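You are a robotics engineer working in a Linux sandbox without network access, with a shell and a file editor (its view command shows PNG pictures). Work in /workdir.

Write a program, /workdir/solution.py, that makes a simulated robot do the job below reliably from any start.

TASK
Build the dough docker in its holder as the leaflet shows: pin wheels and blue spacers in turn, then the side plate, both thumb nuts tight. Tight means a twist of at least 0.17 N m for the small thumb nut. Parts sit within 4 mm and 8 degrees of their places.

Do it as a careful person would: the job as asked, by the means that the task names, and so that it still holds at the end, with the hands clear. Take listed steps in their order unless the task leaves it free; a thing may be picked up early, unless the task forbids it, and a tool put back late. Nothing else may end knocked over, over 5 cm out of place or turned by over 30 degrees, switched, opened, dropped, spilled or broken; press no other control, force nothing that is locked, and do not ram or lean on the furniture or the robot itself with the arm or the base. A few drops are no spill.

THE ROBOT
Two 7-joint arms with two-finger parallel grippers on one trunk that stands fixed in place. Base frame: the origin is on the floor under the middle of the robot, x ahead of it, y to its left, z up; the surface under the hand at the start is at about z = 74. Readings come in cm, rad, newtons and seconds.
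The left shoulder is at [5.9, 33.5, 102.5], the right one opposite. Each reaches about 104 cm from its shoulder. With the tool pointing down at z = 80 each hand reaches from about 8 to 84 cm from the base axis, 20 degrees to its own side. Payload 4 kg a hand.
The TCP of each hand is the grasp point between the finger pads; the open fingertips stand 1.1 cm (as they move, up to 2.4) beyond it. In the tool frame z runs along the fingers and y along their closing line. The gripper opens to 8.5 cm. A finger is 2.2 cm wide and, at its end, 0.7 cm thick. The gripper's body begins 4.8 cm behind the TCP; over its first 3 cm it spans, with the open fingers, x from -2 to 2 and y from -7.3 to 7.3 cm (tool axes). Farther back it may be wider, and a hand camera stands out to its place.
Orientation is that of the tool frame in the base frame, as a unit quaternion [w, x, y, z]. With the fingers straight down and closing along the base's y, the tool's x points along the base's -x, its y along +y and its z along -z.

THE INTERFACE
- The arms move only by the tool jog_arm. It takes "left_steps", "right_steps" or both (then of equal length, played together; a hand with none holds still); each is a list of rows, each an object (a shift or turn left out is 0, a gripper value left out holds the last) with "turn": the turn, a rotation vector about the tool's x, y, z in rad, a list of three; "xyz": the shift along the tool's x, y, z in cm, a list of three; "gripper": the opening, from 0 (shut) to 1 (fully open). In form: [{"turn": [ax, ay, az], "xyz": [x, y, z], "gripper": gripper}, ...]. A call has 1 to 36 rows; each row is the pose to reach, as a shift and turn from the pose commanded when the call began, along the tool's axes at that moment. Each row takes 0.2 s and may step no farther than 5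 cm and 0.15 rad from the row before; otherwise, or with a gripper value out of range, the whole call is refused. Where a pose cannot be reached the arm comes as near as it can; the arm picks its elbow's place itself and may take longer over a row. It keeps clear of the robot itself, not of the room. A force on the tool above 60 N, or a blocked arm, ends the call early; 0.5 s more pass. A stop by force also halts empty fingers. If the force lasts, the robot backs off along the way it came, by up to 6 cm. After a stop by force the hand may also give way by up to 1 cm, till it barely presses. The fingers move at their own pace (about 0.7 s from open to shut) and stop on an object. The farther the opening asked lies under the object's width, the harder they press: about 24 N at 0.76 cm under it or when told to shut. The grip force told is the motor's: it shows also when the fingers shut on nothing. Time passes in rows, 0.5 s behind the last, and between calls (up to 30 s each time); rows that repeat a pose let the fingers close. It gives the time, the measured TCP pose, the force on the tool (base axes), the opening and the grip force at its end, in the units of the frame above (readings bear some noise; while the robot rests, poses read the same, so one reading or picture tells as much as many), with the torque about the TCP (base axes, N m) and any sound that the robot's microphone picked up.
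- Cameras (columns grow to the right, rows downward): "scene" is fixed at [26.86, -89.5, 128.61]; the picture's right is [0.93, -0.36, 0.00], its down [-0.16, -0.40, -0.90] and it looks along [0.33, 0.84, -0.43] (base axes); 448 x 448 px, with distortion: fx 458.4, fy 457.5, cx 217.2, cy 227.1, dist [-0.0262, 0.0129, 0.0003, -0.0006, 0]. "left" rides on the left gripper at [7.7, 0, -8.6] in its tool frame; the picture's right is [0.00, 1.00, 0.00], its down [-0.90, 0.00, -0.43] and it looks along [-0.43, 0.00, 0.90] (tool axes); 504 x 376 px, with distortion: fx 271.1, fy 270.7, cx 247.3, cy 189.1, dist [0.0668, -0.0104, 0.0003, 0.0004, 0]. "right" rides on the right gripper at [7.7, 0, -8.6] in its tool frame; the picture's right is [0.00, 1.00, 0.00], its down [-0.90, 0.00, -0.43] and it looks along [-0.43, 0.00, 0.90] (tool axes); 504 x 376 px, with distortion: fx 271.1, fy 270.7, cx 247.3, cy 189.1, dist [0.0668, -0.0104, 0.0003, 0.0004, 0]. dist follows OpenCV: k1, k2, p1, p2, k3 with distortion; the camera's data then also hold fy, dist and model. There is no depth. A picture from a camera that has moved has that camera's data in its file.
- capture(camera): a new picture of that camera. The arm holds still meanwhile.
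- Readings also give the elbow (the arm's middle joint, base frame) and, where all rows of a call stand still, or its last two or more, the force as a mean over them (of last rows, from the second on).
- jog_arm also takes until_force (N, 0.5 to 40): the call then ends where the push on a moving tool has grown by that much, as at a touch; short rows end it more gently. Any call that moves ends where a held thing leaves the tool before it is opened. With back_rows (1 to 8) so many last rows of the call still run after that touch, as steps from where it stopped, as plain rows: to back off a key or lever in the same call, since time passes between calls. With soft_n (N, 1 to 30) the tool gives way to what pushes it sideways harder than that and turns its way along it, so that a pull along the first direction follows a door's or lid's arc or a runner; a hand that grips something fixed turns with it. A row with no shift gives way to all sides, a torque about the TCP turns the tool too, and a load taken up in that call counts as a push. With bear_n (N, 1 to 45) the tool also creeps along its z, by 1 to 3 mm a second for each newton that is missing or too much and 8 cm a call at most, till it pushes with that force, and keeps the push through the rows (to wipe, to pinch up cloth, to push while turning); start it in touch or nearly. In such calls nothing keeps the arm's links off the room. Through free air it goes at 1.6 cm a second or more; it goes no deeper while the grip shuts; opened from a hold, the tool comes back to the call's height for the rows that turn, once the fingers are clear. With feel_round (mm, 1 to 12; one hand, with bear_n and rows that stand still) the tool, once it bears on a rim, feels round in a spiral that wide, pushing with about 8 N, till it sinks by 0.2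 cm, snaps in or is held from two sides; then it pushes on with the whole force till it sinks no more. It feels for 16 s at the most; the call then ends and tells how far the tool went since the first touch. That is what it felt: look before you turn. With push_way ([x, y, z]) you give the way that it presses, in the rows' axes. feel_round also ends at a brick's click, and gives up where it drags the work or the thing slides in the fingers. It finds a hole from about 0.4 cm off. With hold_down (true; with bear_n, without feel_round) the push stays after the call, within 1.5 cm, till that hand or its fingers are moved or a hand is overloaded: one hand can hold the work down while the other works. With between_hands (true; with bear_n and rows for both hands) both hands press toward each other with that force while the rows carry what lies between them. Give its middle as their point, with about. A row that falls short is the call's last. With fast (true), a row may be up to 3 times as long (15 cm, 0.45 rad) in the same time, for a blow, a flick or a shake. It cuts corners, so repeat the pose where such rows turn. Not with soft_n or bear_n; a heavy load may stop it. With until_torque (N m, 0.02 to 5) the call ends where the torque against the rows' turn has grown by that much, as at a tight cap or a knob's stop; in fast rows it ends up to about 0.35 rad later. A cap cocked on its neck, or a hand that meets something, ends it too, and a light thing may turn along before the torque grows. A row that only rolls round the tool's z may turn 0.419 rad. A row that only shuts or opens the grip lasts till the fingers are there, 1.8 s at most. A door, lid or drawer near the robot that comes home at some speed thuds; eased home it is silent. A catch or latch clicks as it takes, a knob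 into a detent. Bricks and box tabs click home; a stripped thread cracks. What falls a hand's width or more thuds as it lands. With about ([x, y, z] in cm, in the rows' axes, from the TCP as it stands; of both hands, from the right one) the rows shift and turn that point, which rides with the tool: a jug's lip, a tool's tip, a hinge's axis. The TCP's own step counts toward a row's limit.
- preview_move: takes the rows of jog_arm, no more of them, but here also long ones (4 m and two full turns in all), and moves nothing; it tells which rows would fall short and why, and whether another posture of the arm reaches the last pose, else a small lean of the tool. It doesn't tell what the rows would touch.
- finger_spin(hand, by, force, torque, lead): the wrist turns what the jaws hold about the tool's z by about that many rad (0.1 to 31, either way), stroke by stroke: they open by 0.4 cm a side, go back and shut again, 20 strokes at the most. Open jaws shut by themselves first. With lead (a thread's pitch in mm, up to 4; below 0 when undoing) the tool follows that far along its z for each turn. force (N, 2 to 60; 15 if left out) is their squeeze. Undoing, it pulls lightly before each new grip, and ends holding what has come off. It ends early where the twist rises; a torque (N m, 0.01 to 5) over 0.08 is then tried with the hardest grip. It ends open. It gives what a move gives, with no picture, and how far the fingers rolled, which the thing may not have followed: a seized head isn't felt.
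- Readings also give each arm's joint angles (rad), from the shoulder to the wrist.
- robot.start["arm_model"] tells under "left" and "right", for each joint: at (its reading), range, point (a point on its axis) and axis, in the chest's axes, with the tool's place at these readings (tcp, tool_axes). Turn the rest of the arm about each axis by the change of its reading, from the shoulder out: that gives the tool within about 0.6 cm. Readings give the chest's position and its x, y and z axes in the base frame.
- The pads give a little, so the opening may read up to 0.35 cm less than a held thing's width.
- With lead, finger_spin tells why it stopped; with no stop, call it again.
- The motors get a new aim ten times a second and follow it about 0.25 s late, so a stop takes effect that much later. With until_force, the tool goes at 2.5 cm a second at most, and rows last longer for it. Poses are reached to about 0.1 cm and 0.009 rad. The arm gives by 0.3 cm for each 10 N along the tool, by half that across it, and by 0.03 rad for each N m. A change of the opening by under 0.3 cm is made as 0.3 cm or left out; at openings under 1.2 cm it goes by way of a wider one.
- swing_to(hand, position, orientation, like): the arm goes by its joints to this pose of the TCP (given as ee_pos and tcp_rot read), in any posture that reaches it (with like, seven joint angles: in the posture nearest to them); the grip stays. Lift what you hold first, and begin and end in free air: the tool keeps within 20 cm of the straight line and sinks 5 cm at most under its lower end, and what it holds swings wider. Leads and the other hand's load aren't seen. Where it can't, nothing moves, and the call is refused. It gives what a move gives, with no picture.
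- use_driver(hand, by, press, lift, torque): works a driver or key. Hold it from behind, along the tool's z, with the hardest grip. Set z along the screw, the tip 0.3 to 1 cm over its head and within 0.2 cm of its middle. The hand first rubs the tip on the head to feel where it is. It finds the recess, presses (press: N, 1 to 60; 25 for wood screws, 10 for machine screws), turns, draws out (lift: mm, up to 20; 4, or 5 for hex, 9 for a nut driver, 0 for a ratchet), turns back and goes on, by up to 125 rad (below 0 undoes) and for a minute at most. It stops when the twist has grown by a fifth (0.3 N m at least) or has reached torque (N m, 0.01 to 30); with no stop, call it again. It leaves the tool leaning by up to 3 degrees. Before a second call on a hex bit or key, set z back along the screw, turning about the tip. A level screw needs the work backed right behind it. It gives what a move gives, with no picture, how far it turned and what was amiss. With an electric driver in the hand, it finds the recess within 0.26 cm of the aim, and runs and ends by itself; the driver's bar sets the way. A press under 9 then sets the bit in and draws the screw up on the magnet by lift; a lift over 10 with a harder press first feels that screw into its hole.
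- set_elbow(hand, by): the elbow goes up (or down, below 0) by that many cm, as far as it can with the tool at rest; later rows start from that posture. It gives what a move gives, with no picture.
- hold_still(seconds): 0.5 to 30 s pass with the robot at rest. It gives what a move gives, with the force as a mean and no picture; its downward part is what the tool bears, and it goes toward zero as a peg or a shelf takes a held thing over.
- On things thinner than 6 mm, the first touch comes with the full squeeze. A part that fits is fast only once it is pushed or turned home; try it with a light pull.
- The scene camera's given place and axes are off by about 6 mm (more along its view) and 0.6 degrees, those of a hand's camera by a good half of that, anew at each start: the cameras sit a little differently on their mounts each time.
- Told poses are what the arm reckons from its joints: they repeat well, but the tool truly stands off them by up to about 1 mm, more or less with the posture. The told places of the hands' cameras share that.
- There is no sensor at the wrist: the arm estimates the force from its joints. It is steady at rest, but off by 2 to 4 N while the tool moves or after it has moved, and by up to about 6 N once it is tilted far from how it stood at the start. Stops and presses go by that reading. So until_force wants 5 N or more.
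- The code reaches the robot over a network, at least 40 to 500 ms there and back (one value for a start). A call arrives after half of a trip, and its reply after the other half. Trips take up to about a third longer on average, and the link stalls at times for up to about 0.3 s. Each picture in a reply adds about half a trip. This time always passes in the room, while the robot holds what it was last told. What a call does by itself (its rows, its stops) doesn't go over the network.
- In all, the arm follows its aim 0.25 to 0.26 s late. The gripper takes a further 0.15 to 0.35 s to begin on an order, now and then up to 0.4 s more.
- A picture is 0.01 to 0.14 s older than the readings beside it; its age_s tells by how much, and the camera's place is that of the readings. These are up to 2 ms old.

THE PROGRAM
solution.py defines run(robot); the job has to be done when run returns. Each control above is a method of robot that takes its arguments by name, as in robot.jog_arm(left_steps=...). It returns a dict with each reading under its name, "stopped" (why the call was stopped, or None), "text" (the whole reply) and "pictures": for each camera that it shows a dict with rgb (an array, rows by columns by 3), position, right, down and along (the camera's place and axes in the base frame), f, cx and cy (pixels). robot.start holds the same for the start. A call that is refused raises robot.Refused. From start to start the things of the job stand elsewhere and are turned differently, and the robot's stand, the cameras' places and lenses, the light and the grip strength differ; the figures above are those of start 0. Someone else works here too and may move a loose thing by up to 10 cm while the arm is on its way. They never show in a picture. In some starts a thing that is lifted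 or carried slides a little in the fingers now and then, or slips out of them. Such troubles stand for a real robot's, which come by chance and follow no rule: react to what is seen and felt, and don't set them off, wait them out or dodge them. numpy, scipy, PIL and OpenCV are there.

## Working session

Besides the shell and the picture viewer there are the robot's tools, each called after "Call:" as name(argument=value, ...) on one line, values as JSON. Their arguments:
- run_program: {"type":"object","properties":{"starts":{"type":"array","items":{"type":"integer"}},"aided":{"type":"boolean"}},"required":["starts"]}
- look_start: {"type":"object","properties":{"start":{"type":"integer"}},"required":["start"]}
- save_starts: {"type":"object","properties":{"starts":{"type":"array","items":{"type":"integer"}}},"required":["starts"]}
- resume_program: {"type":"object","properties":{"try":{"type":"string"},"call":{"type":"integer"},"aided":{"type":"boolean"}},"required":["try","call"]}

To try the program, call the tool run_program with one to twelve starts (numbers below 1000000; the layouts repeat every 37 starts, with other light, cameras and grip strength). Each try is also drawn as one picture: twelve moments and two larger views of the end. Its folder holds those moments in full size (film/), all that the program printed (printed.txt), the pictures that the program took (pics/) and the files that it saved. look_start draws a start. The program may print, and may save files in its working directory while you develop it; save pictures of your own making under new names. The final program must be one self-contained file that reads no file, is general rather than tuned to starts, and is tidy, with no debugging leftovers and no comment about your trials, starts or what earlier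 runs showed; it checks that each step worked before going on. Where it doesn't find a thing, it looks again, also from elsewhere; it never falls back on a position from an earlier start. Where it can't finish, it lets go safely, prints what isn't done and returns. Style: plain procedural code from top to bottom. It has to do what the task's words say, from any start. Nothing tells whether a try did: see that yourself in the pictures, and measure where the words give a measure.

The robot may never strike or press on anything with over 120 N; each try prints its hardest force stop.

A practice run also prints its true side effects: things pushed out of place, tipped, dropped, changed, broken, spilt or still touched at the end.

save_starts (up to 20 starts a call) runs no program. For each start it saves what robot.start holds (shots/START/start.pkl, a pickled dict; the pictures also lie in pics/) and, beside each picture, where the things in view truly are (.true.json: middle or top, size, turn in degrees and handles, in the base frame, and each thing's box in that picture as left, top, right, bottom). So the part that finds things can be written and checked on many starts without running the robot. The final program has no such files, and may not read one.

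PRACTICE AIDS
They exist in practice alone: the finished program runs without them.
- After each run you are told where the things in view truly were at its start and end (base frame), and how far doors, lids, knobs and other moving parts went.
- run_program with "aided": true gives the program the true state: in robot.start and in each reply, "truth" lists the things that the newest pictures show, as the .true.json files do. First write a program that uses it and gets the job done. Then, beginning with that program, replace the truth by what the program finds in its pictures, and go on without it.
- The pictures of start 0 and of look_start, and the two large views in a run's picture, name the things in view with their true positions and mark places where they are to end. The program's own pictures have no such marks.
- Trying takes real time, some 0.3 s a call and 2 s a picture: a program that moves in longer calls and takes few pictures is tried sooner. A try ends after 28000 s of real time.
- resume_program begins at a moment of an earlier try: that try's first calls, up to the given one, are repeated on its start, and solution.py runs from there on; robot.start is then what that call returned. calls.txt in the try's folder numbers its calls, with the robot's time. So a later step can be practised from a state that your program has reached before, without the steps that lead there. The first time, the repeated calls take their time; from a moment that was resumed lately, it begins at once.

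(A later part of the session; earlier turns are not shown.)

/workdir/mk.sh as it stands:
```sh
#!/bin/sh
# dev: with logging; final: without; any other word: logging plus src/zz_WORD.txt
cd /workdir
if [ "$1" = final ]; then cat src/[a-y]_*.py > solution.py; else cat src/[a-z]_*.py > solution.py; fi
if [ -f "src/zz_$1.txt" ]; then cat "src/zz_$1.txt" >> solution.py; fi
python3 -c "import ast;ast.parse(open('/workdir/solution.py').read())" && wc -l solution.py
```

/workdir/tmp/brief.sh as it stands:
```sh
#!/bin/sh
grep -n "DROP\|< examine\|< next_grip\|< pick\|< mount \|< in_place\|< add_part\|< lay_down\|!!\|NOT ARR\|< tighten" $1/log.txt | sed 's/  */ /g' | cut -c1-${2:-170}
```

```bash
cd /workdir; ./mk.sh final; sed -n 1,470p solution.py
```

```text
1367 solution.py
"""Builds the dough docker: wheels and spacers in turn, the side plate, both thumb nuts.

Lengths are in cm and angles in rad. A pose is a 4 x 4 matrix in the base frame.
"""
from types import SimpleNamespace

import cv2
import numpy as np
from scipy import ndimage
from scipy.spatial.transform import Rotation

UP = np.array([0.0, 0.0, 1.0])
TABLE, BOARD, HOLDER = 74.0, 75.0, 75.8     # heights of what parts can lie on; pegs are as high as the holder
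POST = 5.2                                  # from the axle to the post, along the frame's y
ROD_END, STUD_END = 88.9, 90.7              # heights of the rods' shoulders and of their studs' tips

SHOULDER = {'left': np.array([6.0, 33.0, 102.5]), 'right': np.array([6.0, -33.0, 102.5])}
REST = {'left': np.array([42.0, 43.0, 103.0]), 'right': np.array([42.0, -45.0, 103.0])}
UNWOUND = [0, 0.4, 0, 1.4, 0, 1.3, 0]       # joint angles with the elbow up and the wrist straight
UPPER_ARM, FOREARM, HAND = 42.08, 31.43, 30.95
REACH = 71.0                                # shoulder to wrist, with a reserve
FULL_WIDTH = 8.52

# A hand's camera in the tool frame, how far off that mount it may sit, and a line of sight past the fingers.
MOUNT = np.array([[0, -0.9025, -0.4307, 7.685], [1, 0, 0, 0], [0, -0.4307, 0.9025, -8.61], [0, 0, 0, 1]])
SEAT_SLACK = np.array([0.25, 0.25, 0.45, 0.005, 0.005, 0.005])
GAZE = np.array([-0.26, 0.0, 0.966])


# ---------------------------------------------------------------- geometry

def unit(v):
    return v / (np.linalg.norm(v, axis=-1, keepdims=True) + 1e-12)


def wrap(angle, period=2 * np.pi):
    return (angle + period / 2) % period - period / 2


def rot(vector):
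    return Rotation.from_rotvec(vector).as_matrix()


def pose(position, axes=np.eye(3)):
    matrix = np.eye(4)
    matrix[:3, :3], matrix[:3, 3] = axes, position
    return matrix


def inverse(matrix):
    return np.linalg.inv(matrix)


def apply(matrix, points):
    return np.asarray(points, float) @ matrix[:3, :3].T + matrix[:3, 3]


def shifted(matrix, by):
    return pose(matrix[:3, 3] + by, matrix[:3, :3])


def turned(matrix, vector, point):
    """The pose turned by a rotation vector about a point."""
    turn = rot(vector)
    return pose(point + turn @ (matrix[:3, 3] - point), turn @ matrix[:3, :3])


def compass(angle):
    return np.array([np.cos(angle), np.sin(angle), 0.0])


def heading(vector):
    return np.arctan2(vector[1], vector[0])


def ring(radius, z, count=32):
    angles = np.arange(count) * 2 * np.pi / count
    return np.c_[radius * np.cos(angles), radius * np.sin(angles), np.full(count, z)]


def grid(*ranges):
    return np.stack(np.meshgrid(*ranges, indexing='ij'), -1).reshape(-1, len(ranges)).astype(float)


# ---------------------------------------------------------------- the arm and its room

def attitude(yaw, lean):
    """Tool axes: fingers down, camera toward yaw, then the fingers swung out toward lean by its length."""
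    return rot(np.cross(lean, UP)) @ rot(yaw * UP) @ np.diag([1.0, -1.0, -1.0])


def wrist(tool):
    return tool[:3, 3] - HAND * tool[:3, 2]


def bearing(hand, point):
    return heading(point - SHOULDER[hand])


def yaw_and_lean(hand, tool):
    """The inverse of attitude, with the yaw counted from where the wrist is untwisted."""
    fingers = tool[:3, 2]
    lean = np.arccos(np.clip(-fingers[2], -1, 1)) * compass(heading(fingers))
    ahead = bearing(hand, wrist(tool))
    return ahead + wrap(heading(rot(np.cross(UP, lean)) @ tool[:3, 0]) - ahead), lean


def reachable(hand, tool, reach=REACH):
    arm = wrist(tool) - SHOULDER[hand]
    length = np.linalg.norm(arm)
    if not 28 < length <= reach or np.hypot(*arm[:2]) < 18:
        return False
    along = (length ** 2 + FOREARM ** 2 - UPPER_ARM ** 2) / (2 * length)
    forearm = along * unit(arm) - np.sqrt(FOREARM ** 2 - along ** 2) * unit(UP - arm * arm[2] / length ** 2)
    twist = yaw_and_lean(hand, tool)[0] - heading(arm)
    return unit(forearm) @ tool[:3, 2] > np.cos(1.9) and abs(twist) < 2.6


def fingertip(width):
    """How far the fingertips stand beyond the TCP."""
    return np.sqrt(5.75 ** 2 - (width / 2 - 0.57) ** 2) - 3.3


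def hand_boxes(width):
    """The hand as boxes in the tool frame, for y >= 0: lowest and highest corners."""
    tip, side = fingertip(width), width / 2
    return np.array([
        [[-1.1, side, tip - 3.9], [1.1, side + 0.75, tip]],
        [[-0.9, side, tip - 4.5], [0.9, side + 1.35, tip - 0.6]],
        [[-1.8, side, tip - 5.5], [1.8, side + 3.2, tip - 3.9]],
        [[-2.0, side / 2, -4.8], [2.0, max(side + 3.4, 5.6), tip - 5.0]],
        [[-2.0, 0.0, -10.0], [2.0, 7.1, -4.8]],
        [[-5.7, 0.0, -HAND - 4], [4.5, 4.5, -8.4]],
        [[4.0, 0.0, -12.2], [10.2, 2.0, -8.3]],
        [[4.0, 0.0, -17.0], [8.5, 4.7, -13.5]]])


def clearance(tool, width, balls):
    """The least gap between the hand and obstacles given as rows of x, y, z and radius."""
    points = (balls[:, :3] - tool[:3, 3]) @ tool[:3, :3]
    points[:, 1] = np.abs(points[:, 1])
    boxes = hand_boxes(width)
    outside = np.maximum(np.maximum(boxes[:, :1] - points, points - boxes[:, 1:]), 0)
    return (np.sqrt((outside ** 2).sum(-1)) - balls[:, 3]).min(initial=99.0)


def room(point, balls):
    return (np.linalg.norm(balls[:, :3] - point, axis=1) - balls[:, 3]).min(initial=99.0)


def lowest(tool, width):
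    """The height of each of the hand's boxes at its lowest corner."""
    boxes, (x, y, z) = hand_boxes(width), tool[2, :3]
    return tool[2, 3] + (boxes[..., 0] * x).min(1) - boxes[:, 1, 1] * abs(y) + (boxes[..., 2] * z).min(1)


def balls(points, radius):
    return np.c_[points, np.full(len(points), radius)]


def obstacles(job, leave_out=None):
    """The frame with what is on it, the leaflet, the boards' pegs and the loose parts."""
    found = [job.pegs]
    if job.frame is not None:
        rod, stud = np.arange(77, ROD_END - 0.3, 0.5), np.arange(ROD_END, STUD_END - 0.2, 0.25)
        for points, radius in ((grid([0], [0], rod), 0.5),
                               (grid([0], [POST], rod), 0.65),
                               (grid([0], [0, POST], stud), 0.3),
                               (grid([0], np.arange(7, 17.1, 0.7), [83]), 1.4),
                               (grid([-1.5, 0, 1.5], [12, 13.5, 15], np.arange(76, 83.6, 1)), 0.8),
                               (grid([-1.5, 0, 1.5], np.arange(-1.5, 7, 1), [76.4]), 0.6)):
            found.append(balls(apply(job.frame, points), radius))
    for thing in job.leaflets + job.loose + job.built:
        if thing is not leave_out:
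            found.append(balls(apply(thing.pose, KINDS[thing.kind].filling), KINDS[thing.kind].ball))
    return np.vstack(found)


def ground(job, points, margin=0.2):
    """The height of the table, the board or the holder under each point. margin: how much wider these count."""
    heights = np.full(len(points), TABLE)
    for support in job.supports:
        planes = KINDS[support.kind].planes[0]
        over = (apply(inverse(support.pose), points) @ planes[:4, :3].T < planes[:4, 3] + margin).all(1)
        heights[over] = np.maximum(heights[over], planes[-1, 3])
    return heights


# ---------------------------------------------------------------- moving

def measured(job, hand):
    w, x, y, z = job.reply[hand + '_tcp_rot']
    return pose(job.reply[hand + '_ee_pos'], Rotation.from_quat([x, y, z, w]).as_matrix())


def line(hand, start, goal, step=4.0):
    """Poses from start to goal, a row apart."""
    (yaw0, lean0), (yaw1, lean1) = yaw_and_lean(hand, start), yaw_and_lean(hand, goal)
    shift = goal[:3, 3] - start[:3, 3]
    turn = np.hypot(yaw1 - yaw0, np.linalg.norm(lean1 - lean0))
    count = int(np.ceil(max(np.linalg.norm(shift) / step, turn / 0.125, 1e-3)))
    return [pose(start[:3, 3] + shift * s, attitude(yaw0 + (yaw1 - yaw0) * s, lean0 + (lean1 - lean0) * s))
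            for s in np.arange(1, count + 1) / count]


def follow(job, hand, poses, width=None, **options):
    """Plays the poses as rows. Tells whether the hand arrived."""
    poses = list(poses)
    while poses:
        back, rows = inverse(job.aim[hand]), []
        while poses and len(rows) < 36:
            step = back @ poses[0]
            turn = Rotation.from_matrix(step[:3, :3]).as_rotvec()
            if np.linalg.norm(turn) > 2.7:
                break
            rows.append({'xyz': step[:3, 3].tolist(), 'turn': turn.tolist()})
            if width is not None:
                rows[-1]['gripper'] = min(width / FULL_WIDTH, 1.0)
            job.aim[hand] = poses.pop(0)
        job.reply = job.robot.jog_arm(**{hand + '_steps': rows}, **options)
        miss = inverse(job.aim[hand]) @ measured(job, hand)
        if job.reply['stopped'] or np.linalg.norm(miss[:3, 3]) > 0.9 or np.trace(miss[:3, :3]) < 2.995:
            job.aim[hand] = measured(job, hand)
            return False
    return True


def move(job, hand, goal, step=4.0, **options):
    return follow(job, hand, line(hand, job.aim[hand], goal, step) + [goal], **options)


def rise(job, hand, by, step=3.0):
    return move(job, hand, shifted(job.aim[hand], by * UP), step)


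def lower(job, hand, goal, step):
    """Goes straight down to the goal, or till the hand meets something. Gives how far above the goal it is."""
    move(job, hand, goal, step, until_force=7)
    short = measured(job, hand)[2, 3] - goal[2, 3]
    if "row's line" in (job.reply['stopped'] or ''):
        job.aim[hand] = shifted(goal, short * UP)
    return short


def opening(job, hand):
    return min(max(job.reply[hand + '_width'], 0.0), FULL_WIDTH)


def set_fingers(job, hand, width):
    job.reply = job.robot.jog_arm(**{hand + '_steps': [{'gripper': min(width / FULL_WIDTH, 1.0)}]})
    if job.reply['stopped']:
        job.aim[hand] = measured(job, hand)
    return opening(job, hand)


def rest_pose(hand):
    ahead = bearing(hand, REST[hand])
    return pose(REST[hand], attitude(ahead, 0.15 * compass(ahead)))


def unwind(job, hand):
    """Swings the arm, through free air, to its rest. If there is no way, it lifts the elbow and tries again."""
    tool = rest_pose(hand)
    x, y, z, w = Rotation.from_matrix(tool[:3, :3]).as_quat()
    for _ in range(2):
        try:
            job.reply = job.robot.swing_to(hand=hand, position=tool[:3, 3].tolist(), orientation=[w, x, y, z],
                                           like=UNWOUND)
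            job.aim[hand] = measured(job, hand) if job.reply['stopped'] else tool
            return
        except job.robot.Refused:
            job.reply = job.robot.set_elbow(hand=hand, by=40)


def raised(hand, tool, height):
    """The pose lifted till the TCP is that high, and drawn back as far as reach demands."""
    tool = shifted(tool, max(height - tool[2, 3], 0) * UP)
    for _ in range(30):
        if np.linalg.norm(wrist(tool) - SHOULDER[hand]) <= REACH:
            break
        tool = shifted(tool, -0.7 * compass(bearing(hand, wrist(tool))))
    return tool


def route(job, hand, goal, load=None, width=None):
    """The lowest way to the goal that clears everything. load: the held part's pose in the tool frame."""
    things, start, now = obstacles(job), job.aim[hand], opening(job, hand)

    def gap(tool):
        gaps = [clearance(tool, w, things) for w in {now, now if width is None else width}]
        if load is not None:
            gaps.append(room((tool @ load)[:3, 3], things) - 2.7)
        return min(gaps + [lowest(tool, now).min() - HOLDER])

    ways = [[goal]]
    ways += [[raised(hand, start, z), raised(hand, goal, z), goal] for z in (86, 92, 96, 99, 103, 107)]
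    ways += [[raised(hand, start, z), rest_pose(hand), raised(hand, goal, z), goal] for z in (86, 99)]
    wanted, best = min(2.5, gap(start), gap(goal)) - 0.15, None
    for corners in ways:
        poses = []
        for before, corner in zip([start] + corners, corners):
            if not np.allclose(before, corner, atol=1e-3) or corner is goal:
                poses += line(hand, before, corner, 4.0 if load is None else 2.5) + [corner]
        between = [(a + b) / 2 for a, b in zip([start] + poses, poses)]
        margin = min(map(gap, poses + between)) - 5 * (not all(reachable(hand, p, REACH + 1.5) for p in poses))
        if best is None or margin > best[0]:
            best = margin, poses
        if margin >= wanted:
            break
    return best[1]


def park(job, hand, load=None):
    follow(job, hand, route(job, hand, rest_pose(hand), load))
    if job.reply['stopped']:
        follow(job, hand, route(job, hand, rest_pose(hand), load))
    if job.aim[hand][2, 3] > STUD_END + 8:
        unwind(job, hand)


def travel(job, hand, goal, load=None, width=None):
    """Tells whether the hand got to the goal. An arm that winds itself up on the way starts afresh from its rest."""
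    if follow(job, hand, route(job, hand, goal, load, width), width):
        return True
    if job.reply['stopped']:
        return False
    park(job, hand, load)
    return follow(job, hand, route(job, hand, goal, load, width), width)


def viewpoint(job, hand, target, distance, turn=0.0, tilt=0.0):
    """A pose from which the hand's camera sees the target, leaning out no more than it has to."""
    things, ahead = obstacles(job), bearing(hand, target)
    for farther in (0, 3, 6, 10, 15, 20):
        for more in (0, 0.08, 0.16, 0.24, 0.32, 0.4, 0.5, 0.6, 0.7, 0.8, 0.9, 1.0, -0.15, -0.3, -0.5):
            axes = attitude(ahead + turn, min(tilt + more, 1.3) * compass(ahead))
            tool = pose(target - axes @ (MOUNT[:3, 3] + (distance + farther) * GAZE), axes)
            if (reachable(hand, tool) and lowest(tool, FULL_WIDTH).min() > HOLDER + 3
                    and clearance(tool, FULL_WIDTH, things) > 2.5):
                return tool
    return None


# ---------------------------------------------------------------- what the things look like

def solid(bottom, top, place=np.eye(4), rounded=False, spacing=0.5):
    """A convex body between two outlines: its planes, and samples of its edges with the faces that meet there."""
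    bottom, top = apply(place, bottom), apply(place, top)
    sides = unit(np.cross(np.roll(bottom, -1, 0) - bottom, top - bottom))
    cap = place[:3, 2]
    normals, anchors = np.vstack([sides, -cap, cap]), np.vstack([bottom, bottom[0], top[0]])
    edges = []
    for k in range(len(bottom)):
        for a, b, other, sharp in ((bottom[k], bottom[(k + 1) % len(bottom)], -cap, True),
                                   (top[k], top[(k + 1) % len(top)], cap, True),
                                   (bottom[k], top[k], sides[k - 1], not rounded)):
            count = int(np.ceil(np.linalg.norm(b - a) / spacing))
            edges += [np.r_[a + (b - a) * (i + 0.5) / count, (b - a) / count, sides[k], other, sharp]
                      for i in range(count)]
    return np.c_[normals, (normals * anchors).sum(1)], np.array(edges)


def cylinder(radius, low, high, place=np.eye(4), count=24, tip=None, spacing=0.5):
    corner = 2 / (1 + np.cos(np.pi / count))
    return solid(ring(radius * corner, low, count), ring((tip or radius) * corner, high, count), place, True, spacing)


def block(low, high, spacing=0.5, place=np.eye(4)):
    outline = np.array([low[:2], [high[0], low[1]], high[:2], [low[0], high[1]]], float)
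    return solid(np.c_[outline, [low[2]] * 4], np.c_[outline, [high[2]] * 4], place, spacing=spacing)


def rims(radius, heights, y=0.0):
    """A hole or a step, as edges that show while the face that they lie in does."""
    points = ring(radius, 0, 16)
    along = np.cross(UP, points) * 2 * np.pi / 16
    return np.vstack([np.c_[points + [0, y, z], along, np.tile(np.sign(z) * UP, (16, 2)), np.ones(16)]
                      for z in heights])


def stacked(planes):
    most = max(map(len, planes))
    return np.array([np.vstack([p, np.tile(p[0], (most - len(p), 1))]) for p in planes])


def shape(solids, holes=(), tint=None, middle=(0, 0, 0), rests=(np.eye(4),), **more):
    """tint: the mix of red, green and blue in which the thing stands out from what is behind it."""
    return SimpleNamespace(planes=stacked([planes for planes, _ in solids]), tint=tint, middle=middle, rests=rests,
                           edges=np.vstack([edges for _, edges in solids] + list(holes)), **more)


def border(half_x, half_y):
    """Points round a rectangle."""
    return np.vstack([grid([-half_x, half_x], np.arange(-half_y, half_y, 0.2), [0]),
                      grid(np.arange(-half_x, half_x, 0.2), [-half_y, half_y], [0])])


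def lying(height, tip=0.0, yaws=(0.0,)):
    """Poses of a part on a level support, right way up or overturned."""
    return [pose(height * UP, rot(yaw * UP) @ rot([0, tip, 0])) for yaw in yaws]


PINS = [pose([0, 0, 0], rot(k * np.pi / 6 * UP) @ rot([0, np.pi / 2, 0])) for k in range(12)]
ON_POST = pose([0, POST, 0])
HOLES = [np.array([0, y, 0]) for y in (-POST / 2, POST / 2)]
LEAFLET_SLOPE = pose([0, 0, TABLE], rot([0, 0.5, 0]))
PEG = np.vstack([ring(0.25, -0.9, 6), [[0, 0, -0.2]]])

# inside, outside, turns: points that lie on it and beside it as seen from above, and the turns to try them at.
# rests, tips: how it lies level, and angles by which it may be tipped over.
# filling, ball: the middles and the radius of balls that fill it. peg: the middles of balls that fill its peg.
# width, grip, depth: the fingers' opening on it, the height at which they hold it, and how far they reach below that.
# touch: where the pads meet it, across and along its axis.
KINDS = {
    'wheel': shape(
        [cylinder(1.65, -0.42, 0.42), cylinder(0.85, -0.55, 0.55)]
        + [cylinder(0.28, 1.6, 2.7, pin, 8, 0.135, 0.4) for pin in PINS], [rims(0.52, (-0.55, 0.55))],
        tint=np.array([0.6, 0.6, 0.6]), inside=ring(1.2, 0), outside=ring(3.3, 0, 64), turns=[0],
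        rests=lying(0.55, 0, [0, 0.17, 0.35]), tips=[0.35], height=1.1,
        filling=np.vstack([ring(2.25, 0, 20), ring(1.2, 0, 10)]), ball=0.45, peg=PEG,
        width=5.23, grip=0.0, depth=1.15, touch=grid([-0.7, 0.7], [0])),
    'spacer': shape(
        [cylinder(0.99, -0.45, 0.45)], [rims(0.54, (-0.45, 0.45))],
        tint=np.array([-1.0, 0.0, 1.0]), inside=ring(0.7, 0), outside=ring(1.9, 0), turns=[0],
        rests=lying(0.45), tips=[0.6, 1.57], height=0.9,
        filling=ring(0.6, 0, 8), ball=0.45, peg=PEG,
        width=2.0, grip=0.0, depth=1.05, touch=grid([0], [-0.4, 0, 0.4])),
    'plate': shape(
        [block([-1.27, -3.89, -0.3], [1.27, 3.89, 0.3])], [rims(0.36, (-0.3, 0.3), hole[1]) for hole in HOLES],
        inside=np.vstack([border(1.3, 3.9)] + [ring(0.4, 0, 16) + hole for hole in HOLES]),
        outside=np.vstack([border(2.3, 4.9), grid([-0.3, 0.3], np.arange(-1.5, 1.5, 0.1), [0])]),
        turns=np.arange(24) * np.pi / 24, rests=lying(0.3), tips=[0.3], height=0.6,
        filling=grid([-1, 0, 1], np.linspace(-3.6, 3.6, 13), [0]), ball=0.3,
        peg=grid([-1, -0.35, 0.35, 1], [-1.1, 1.1], [-0.7]),
        width=7.75, grip=0.0, depth=0.95, touch=grid([-0.6, 0, 0.6], [-0.15, 0.15])),
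    'nut': shape(
        [cylinder(1.2, -0.2, 0.75), cylinder(0.7, -0.75, -0.2)], [rims(0.33, (-0.75, 0.75))],
        tint=np.array([1.0, 0.0, -1.0]), inside=ring(0.7, 0), outside=ring(2.2, 0), turns=[0],
        rests=lying(0.75) + lying(0.75, np.pi), tips=[0.5, 1.05, 1.57, 2.1, 2.64], height=1.5,
        filling=ring(0.55, 0.1, 8), ball=0.75, peg=np.zeros((0, 3)),
        width=2.4, grip=0.275, depth=0.8, touch=grid([0], [-0.4, 0, 0.4])),
    'holder': shape(
        [block([-6.5, -6.15, TABLE], [6.5, 18.25, HOLDER], 1.5)], middle=(0, 6, HOLDER),
        tint=np.array([-0.6, -0.6, -0.6]), inside=border(5.7, 11.4), outside=border(7.5, 13.2),
        turns=np.arange(36) * np.pi / 36, rests=[pose([0, -6, 0]), pose([0, 6, 0], rot(np.pi * UP))]),
    'board': shape(
        [block([-9.5, -14.5, TABLE], [9.5, 14.5, BOARD], 1.5)], middle=(0, 0, BOARD),
        tint=np.array([0.2, -1.6, 0.8]), inside=border(8.5, 13.5), outside=border(10.5, 15.5),
        turns=np.arange(36) * np.pi / 36),
    'rods': shape(
        [cylinder(0.45, 76.8, ROD_END, count=16), cylinder(0.6, 76.8, ROD_END, ON_POST, 16)]
        + [cylinder(0.3, ROD_END, STUD_END, place, 16, spacing=0.25) for place in (np.eye(4), ON_POST)],
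        middle=(0, POST / 2, ROD_END)),
    'frame': shape([block([-1.9, 5.5, 81], [1.9, 18.6, 85]), block([-2.4, -2.4, HOLDER], [2.4, 7.2, STUD_END])]),
    'leaflet': shape(
        [block([-0.3, -21, 0], [0, 21, 30.5], 2, LEAFLET_SLOPE)], middle=(0, 0, TABLE),
        tint=np.array([1.0, -2.0, 1.0]), inside=grid([1, 2], np.arange(-20.5, 20.6, 0.25), [0]),
        outside=np.vstack([grid([-1.5, -3], np.arange(-20.5, 20.6, 0.25), [0]),
                           grid([0.5, 1], np.r_[-27:-23:0.1, 23:27:0.1], [0])]),
        turns=np.arange(-20, 21) * np.pi / 72,
        filling=apply(LEAFLET_SLOPE, grid([0], np.arange(-21, 22, 2), np.arange(0, 31, 2))), ball=1.3),
}
KINDS['plate by its sides'] = SimpleNamespace(**{**vars(KINDS['plate']), 'width': 2.54})


# ---------------------------------------------------------------- seeing

def as_view(job, hand, picture):
    left, _, right = np.linalg.svd(np.array([picture['right'], picture['down'], picture['along']], float).T)
    camera = pose(picture['position'] - job.camera_offset[hand], left @ right)
```

```bash
cd /workdir; for s in 39 43 50 53 57 73; do echo "== $s"; grep -n "!!\|NOT ARR\|crack\|< tighten\|< in_place" runs/018_start$s/log.txt | sed 's/  */ /g' | cut -c1-140 | tail -22; done
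```

```text
== 39
133: 165.1 321 c61 < in_place wheel(P[64.54 -9.05 77.22] z[0. 0. 1.] s0.43)
201: 233.8 438 c88 < in_place spacer(P[64.67 -9.16 78.25] z[0. 0. 1.] s0.52)
259: 282.1 504 c109 < in_place wheel(P[64.56 -9.1 79.2 ] z[0. 0. 1.] s0.46)
317: 331.5 576 c130 < in_place spacer(P[64.69 -9.19 80.23] z[0. 0. 1.] s0.52)
374: 376.4 641 c151 < in_place wheel(P[64.54 -9.06 81.18] z[0. 0. 1.] s0.51)
431: 421.9 711 c172 < in_place spacer(P[64.7 -9.18 82.21] z[0. 0. 1.] s0.50)
487: 464.6 772 c193 < in_place wheel(P[64.58 -9.06 83.17] z[0. 0. 1.] s0.56)
543: 508.1 833 c214 < in_place spacer(P[64.68 -9.18 84.19] z[0. 0. 1.] s0.52)
595: 545.8 881 c234 < in_place wheel(P[64.54 -9.14 85.16] z[0. 0. 1.] s0.60)
650: 582.3 941 c255 < in_place spacer(P[64.7 -9.22 86.17] z[0. 0. 1.] s0.50)
701: 618.9 987 c275 < in_place wheel(P[64.59 -9.07 87.13] z[0. 0. 1.] s0.61)
752: 652.4 1031 c295 < in_place spacer(P[64.67 -9.2 88.15] z[0. 0. 1.] s0.47)
803: 685.9 1086 c315 < in_place plate(P[64.72 -6.6 89.24] z[0. 0. 1.] s0.40)
865: 733.7 1152 c341 < in_place nut(P[64.7 -9.18 90.8 ] z[0. 0. 1.] s0.59)
928: 896.4 1769 c412 < tighten 0.22
984: 939.2 1840 c436 < in_place nut(P[64.73 -3.9 90.83] z[0. 0. 1.] s0.52)
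1054:1115.6 2528 c515 < tighten 0.21
== 43
133: 159.2 324 c61 < in_place wheel(P[59.5 -4. 77.23] z[0. 0. 1.] s0.41)
201: 230.0 442 c88 < in_place spacer(P[59.37 -3.97 78.25] z[0. 0. 1.] s0.57)
259: 283.9 516 c109 < in_place wheel(P[59.48 -3.98 79.21] z[0. 0. 1.] s0.47)
317: 334.0 587 c130 < in_place spacer(P[59.4 -3.95 80.24] z[0. 0. 1.] s0.57)
374: 381.9 653 c151 < in_place wheel(P[59.5 -3.95 81.2 ] z[0. 0. 1.] s0.50)
431: 425.4 723 c172 < in_place spacer(P[59.36 -3.93 82.22] z[0. 0. 1.] s0.54)
487: 468.1 783 c193 < in_place wheel(P[59.5 -4.03 83.17] z[0. 0. 1.] s0.57)
543: 516.6 847 c214 < in_place spacer(P[59.4 -3.96 84.2 ] z[0. 0. 1.] s0.55)
598: 557.0 901 c235 < in_place wheel(P[59.48 -4.01 85.15] z[0. 0. 1.] s0.61)
653: 595.7 959 c256 < in_place spacer(P[59.38 -4.03 86.17] z[0. 0. 1.] s0.48)
707: 631.9 1006 c277 < in_place wheel(P[59.5 -4.09 87.14] z[0. 0. 1.] s0.62)
758: 665.1 1048 c297 < in_place spacer(P[59.38 -4.03 88.15] z[0. 0. 1.] s0.60)
809: 697.7 1095 c317 < in_place plate(P[59.45 -1.47 89.18] z[0. 0. 1.] s0.70)
871: 744.7 1161 c343 < in_place nut(P[59.41 -4.01 90.81] z[0. 0. 1.] s0.63)
976: 979.1 2278 c459 < tighten 0.24
1032:1017.6 2341 c483 < in_place nut(P[59.39 1.16 90.81] z[0. 0. 1.] s0.64)
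1140:1268.3 3579 c602 < tighten 0.22
== 50
133: 160.9 318 c61 < in_place wheel(P[ 69.62 -13.98 77.32] z[0. 0. 1.] s0.46)
192: 209.4 396 c82 < in_place spacer(P[ 69.59 -13.95 78.31] z[0. 0. 1.] s0.57)
250: 256.0 463 c103 < in_place wheel(P[ 69.65 -14.04 79.3 ] z[0. 0. 1.] s0.48)
308: 299.6 527 c124 < in_place spacer(P[ 69.62 -13.98 80.29] z[0. 0. 1.] s0.52)
374: 346.5 593 c151 < in_place wheel(P[ 69.5 -14.01 81.16] z[0. 0. 1.] s0.47)
431: 386.6 655 c172 < in_place spacer(P[ 69.62 -14.04 82.27] z[0. 0. 1.] s0.53)
484: 421.8 707 c192 < in_place wheel(P[ 69.48 -14.02 83.13] z[0. 0. 1.] s0.59)
540: 458.8 762 c213 < in_place spacer(P[ 69.64 -14.04 84.25] z[0. 0. 1.] s0.50)
592: 492.8 804 c233 < in_place wheel(P[ 69.52 -14.1 85.13] z[0. 0. 1.] s0.60)
647: 527.8 858 c254 < in_place spacer(P[ 69.62 -14.04 86.23] z[0. 0. 1.] s0.50)
698: 560.7 904 c274 < in_place wheel(P[ 69.51 -14.04 87.1 ] z[0. 0. 1.] s0.60)
749: 591.6 947 c294 < in_place spacer(P[ 69.63 -14.01 88.21] z[0. 0. 1.] s0.52)
800: 620.8 991 c314 < in_place plate(P[ 69.71 -11.38 89.28] z[0. 0. 1.] s0.69)
862: 664.3 1049 c340 < in_place nut(P[ 69.68 -13.99 90.87] z[0. 0. 1.] s0.62)
929: 834.9 1722 c416 < tighten 0.22
985: 871.4 1783 c440 < in_place nut(P[69.68 -8.77 90.89] z[0. 0. 1.] s0.59)
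1068:1123.5 2848 c540 < tighten 0.21
== 53
133: 160.9 302 c61 < in_place wheel(P[ 74.49 -14. 77.35] z[0. 0. 1.] s0.44)
192: 209.0 382 c82 < in_place spacer(P[ 74.51 -13.98 78.35] z[0. 0. 1.] s0.60)
250: 253.2 438 c103 < in_place wheel(P[ 74.55 -14. 79.33] z[0. 0. 1.] s0.47)
308: 294.9 491 c124 < in_place spacer(P[ 74.54 -13.98 80.33] z[0. 0. 1.] s0.56)
365: 337.8 549 c145 < in_place wheel(P[ 74.55 -13.99 81.31] z[0. 0. 1.] s0.55)
422: 377.9 603 c166 < in_place spacer(P[ 74.54 -13.96 82.31] z[0. 0. 1.] s0.57)
484: 424.9 666 c192 < in_place wheel(P[ 74.56 -13.98 83.15] z[0. 0. 1.] s0.61)
540: 462.1 716 c213 < in_place spacer(P[ 74.53 -13.97 84.29] z[0. 0. 1.] s0.56)
592: 495.7 758 c233 < in_place wheel(P[ 74.57 -13.92 85.12] z[0. 0. 1.] s0.61)
647: 530.9 805 c254 < in_place spacer(P[ 74.58 -14.04 86.27] z[0. 0. 1.] s0.52)
698: 565.1 850 c274 < in_place wheel(P[ 74.57 -13.95 87.11] z[0. 0. 1.] s0.60)
749: 599.2 908 c294 < in_place spacer(P[ 74.6 -13.96 88.25] z[0. 0. 1.] s0.60)
800: 628.9 941 c314 < in_place plate(P[ 74.6 -11.33 89.32] z[0. 0. 1.] s0.50)
862: 673.2 999 c340 < in_place nut(P[ 74.55 -13.97 90.89] z[0. 0. 1.] s0.61)
962: 930.0 2123 c431 < tighten 0.42
1018: 975.2 2202 c456 < in_place nut(P[74.46 -8.77 90.88] z[0. 0. 1.] s0.55)
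1144:1285.7 3766 c574 < tighten 0.30
== 57
133: 167.3 336 c61 < in_place wheel(P[ 64.42 -19.09 77.22] z[0. 0. 1.] s0.50)
192: 220.5 431 c82 < in_place spacer(P[ 64.39 -19.11 78.21] z[0. 0. 1.] s0.59)
250: 270.7 496 c103 < in_place wheel(P[ 64.42 -19.15 79.2 ] z[0. 0. 1.] s0.54)
308: 317.8 562 c124 < in_place spacer(P[ 64.42 -19.13 80.19] z[0. 0. 1.] s0.56)
374: 372.1 637 c151 < in_place wheel(P[ 64.46 -19.09 81.19] z[0. 0. 1.] s0.53)
431: 414.9 703 c172 < in_place spacer(P[ 64.41 -19.12 82.17] z[0. 0. 1.] s0.56)
484: 453.4 755 c192 < in_place wheel(P[ 64.52 -19.08 83.18] z[0. 0. 1.] s0.55)
540: 493.5 817 c213 < in_place spacer(P[ 64.41 -19.12 84.15] z[0. 0. 1.] s0.52)
595: 531.4 865 c234 < in_place wheel(P[ 64.46 -19.05 85.15] z[0. 0. 1.] s0.58)
650: 569.5 922 c255 < in_place spacer(P[ 64.42 -19.13 86.13] z[0. 0. 1.] s0.51)
701: 604.3 967 c275 < in_place wheel(P[ 64.49 -19.06 87.13] z[0. 0. 1.] s0.57)
752: 638.3 1019 c295 < in_place spacer(P[ 64.41 -19.15 88.11] z[0. 0. 1.] s0.54)
803: 672.1 1063 c315 < in_place plate(P[ 64.46 -16.54 89.15] z[0. 0. 1.] s0.70)
865: 718.9 1135 c341 < in_place nut(P[ 64.44 -19.11 90.75] z[0. 0. 1.] s0.62)
963: 954.1 2118 c449 < tighten 0.21
1019: 998.2 2188 c473 < in_place nut(P[ 64.45 -13.96 90.79] z[0. 0. 1.] s0.65)
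1095:1197.5 3025 c558 < tighten 0.23
== 73
133: 161.1 303 c61 < in_place wheel(P[ 64.44 -14.02 77.19] z[0. 0. 1.] s0.51)
192: 215.8 399 c82 < in_place spacer(P[ 64.41 -14.03 78.19] z[0. 0. 1.] s0.59)
259: 275.6 473 c109 < in_place wheel(P[ 64.51 -14.06 79.2 ] z[0. 0. 1.] s0.47)
317: 323.2 543 c130 < in_place spacer(P[ 64.41 -14.03 80.17] z[0. 0. 1.] s0.54)
374: 364.1 598 c151 < in_place wheel(P[ 64.47 -14.07 81.18] z[0. 0. 1.] s0.53)
431: 408.6 660 c172 < in_place spacer(P[ 64.42 -14.04 82.14] z[0. 0. 1.] s0.54)
484: 449.9 717 c192 < in_place wheel(P[ 64.48 -14.06 83.15] z[0. 0. 1.] s0.58)
540: 489.3 773 c213 < in_place spacer(P[ 64.42 -14.05 84.13] z[0. 0. 1.] s0.51)
592: 524.6 816 c233 < in_place wheel(P[ 64.46 -14.05 85.14] z[0. 0. 1.] s0.59)
647: 561.1 875 c254 < in_place spacer(P[ 64.41 -14.06 86.11] z[0. 0. 1.] s0.50)
698: 596.0 919 c274 < in_place wheel(P[ 64.48 -14.06 87.13] z[0. 0. 1.] s0.60)
749: 627.7 963 c294 < in_place spacer(P[ 64.41 -14.05 88.08] z[0. 0. 1.] s0.52)
800: 659.6 1001 c314 < in_place plate(P[ 64.44 -11.44 89.13] z[0. 0. 1.] s0.70)
862: 705.0 1064 c340 < in_place nut(P[ 64.44 -14.04 90.73] z[0. 0. 1.] s0.59)
932: 873.4 1697 c419 < tighten 0.25
988: 914.5 1758 c443 < in_place nut(P[64.42 -8.8 90.77] z[0. 0. 1.] s0.57)
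1058:1086.8 2420 c522 < tighten 0.21
```

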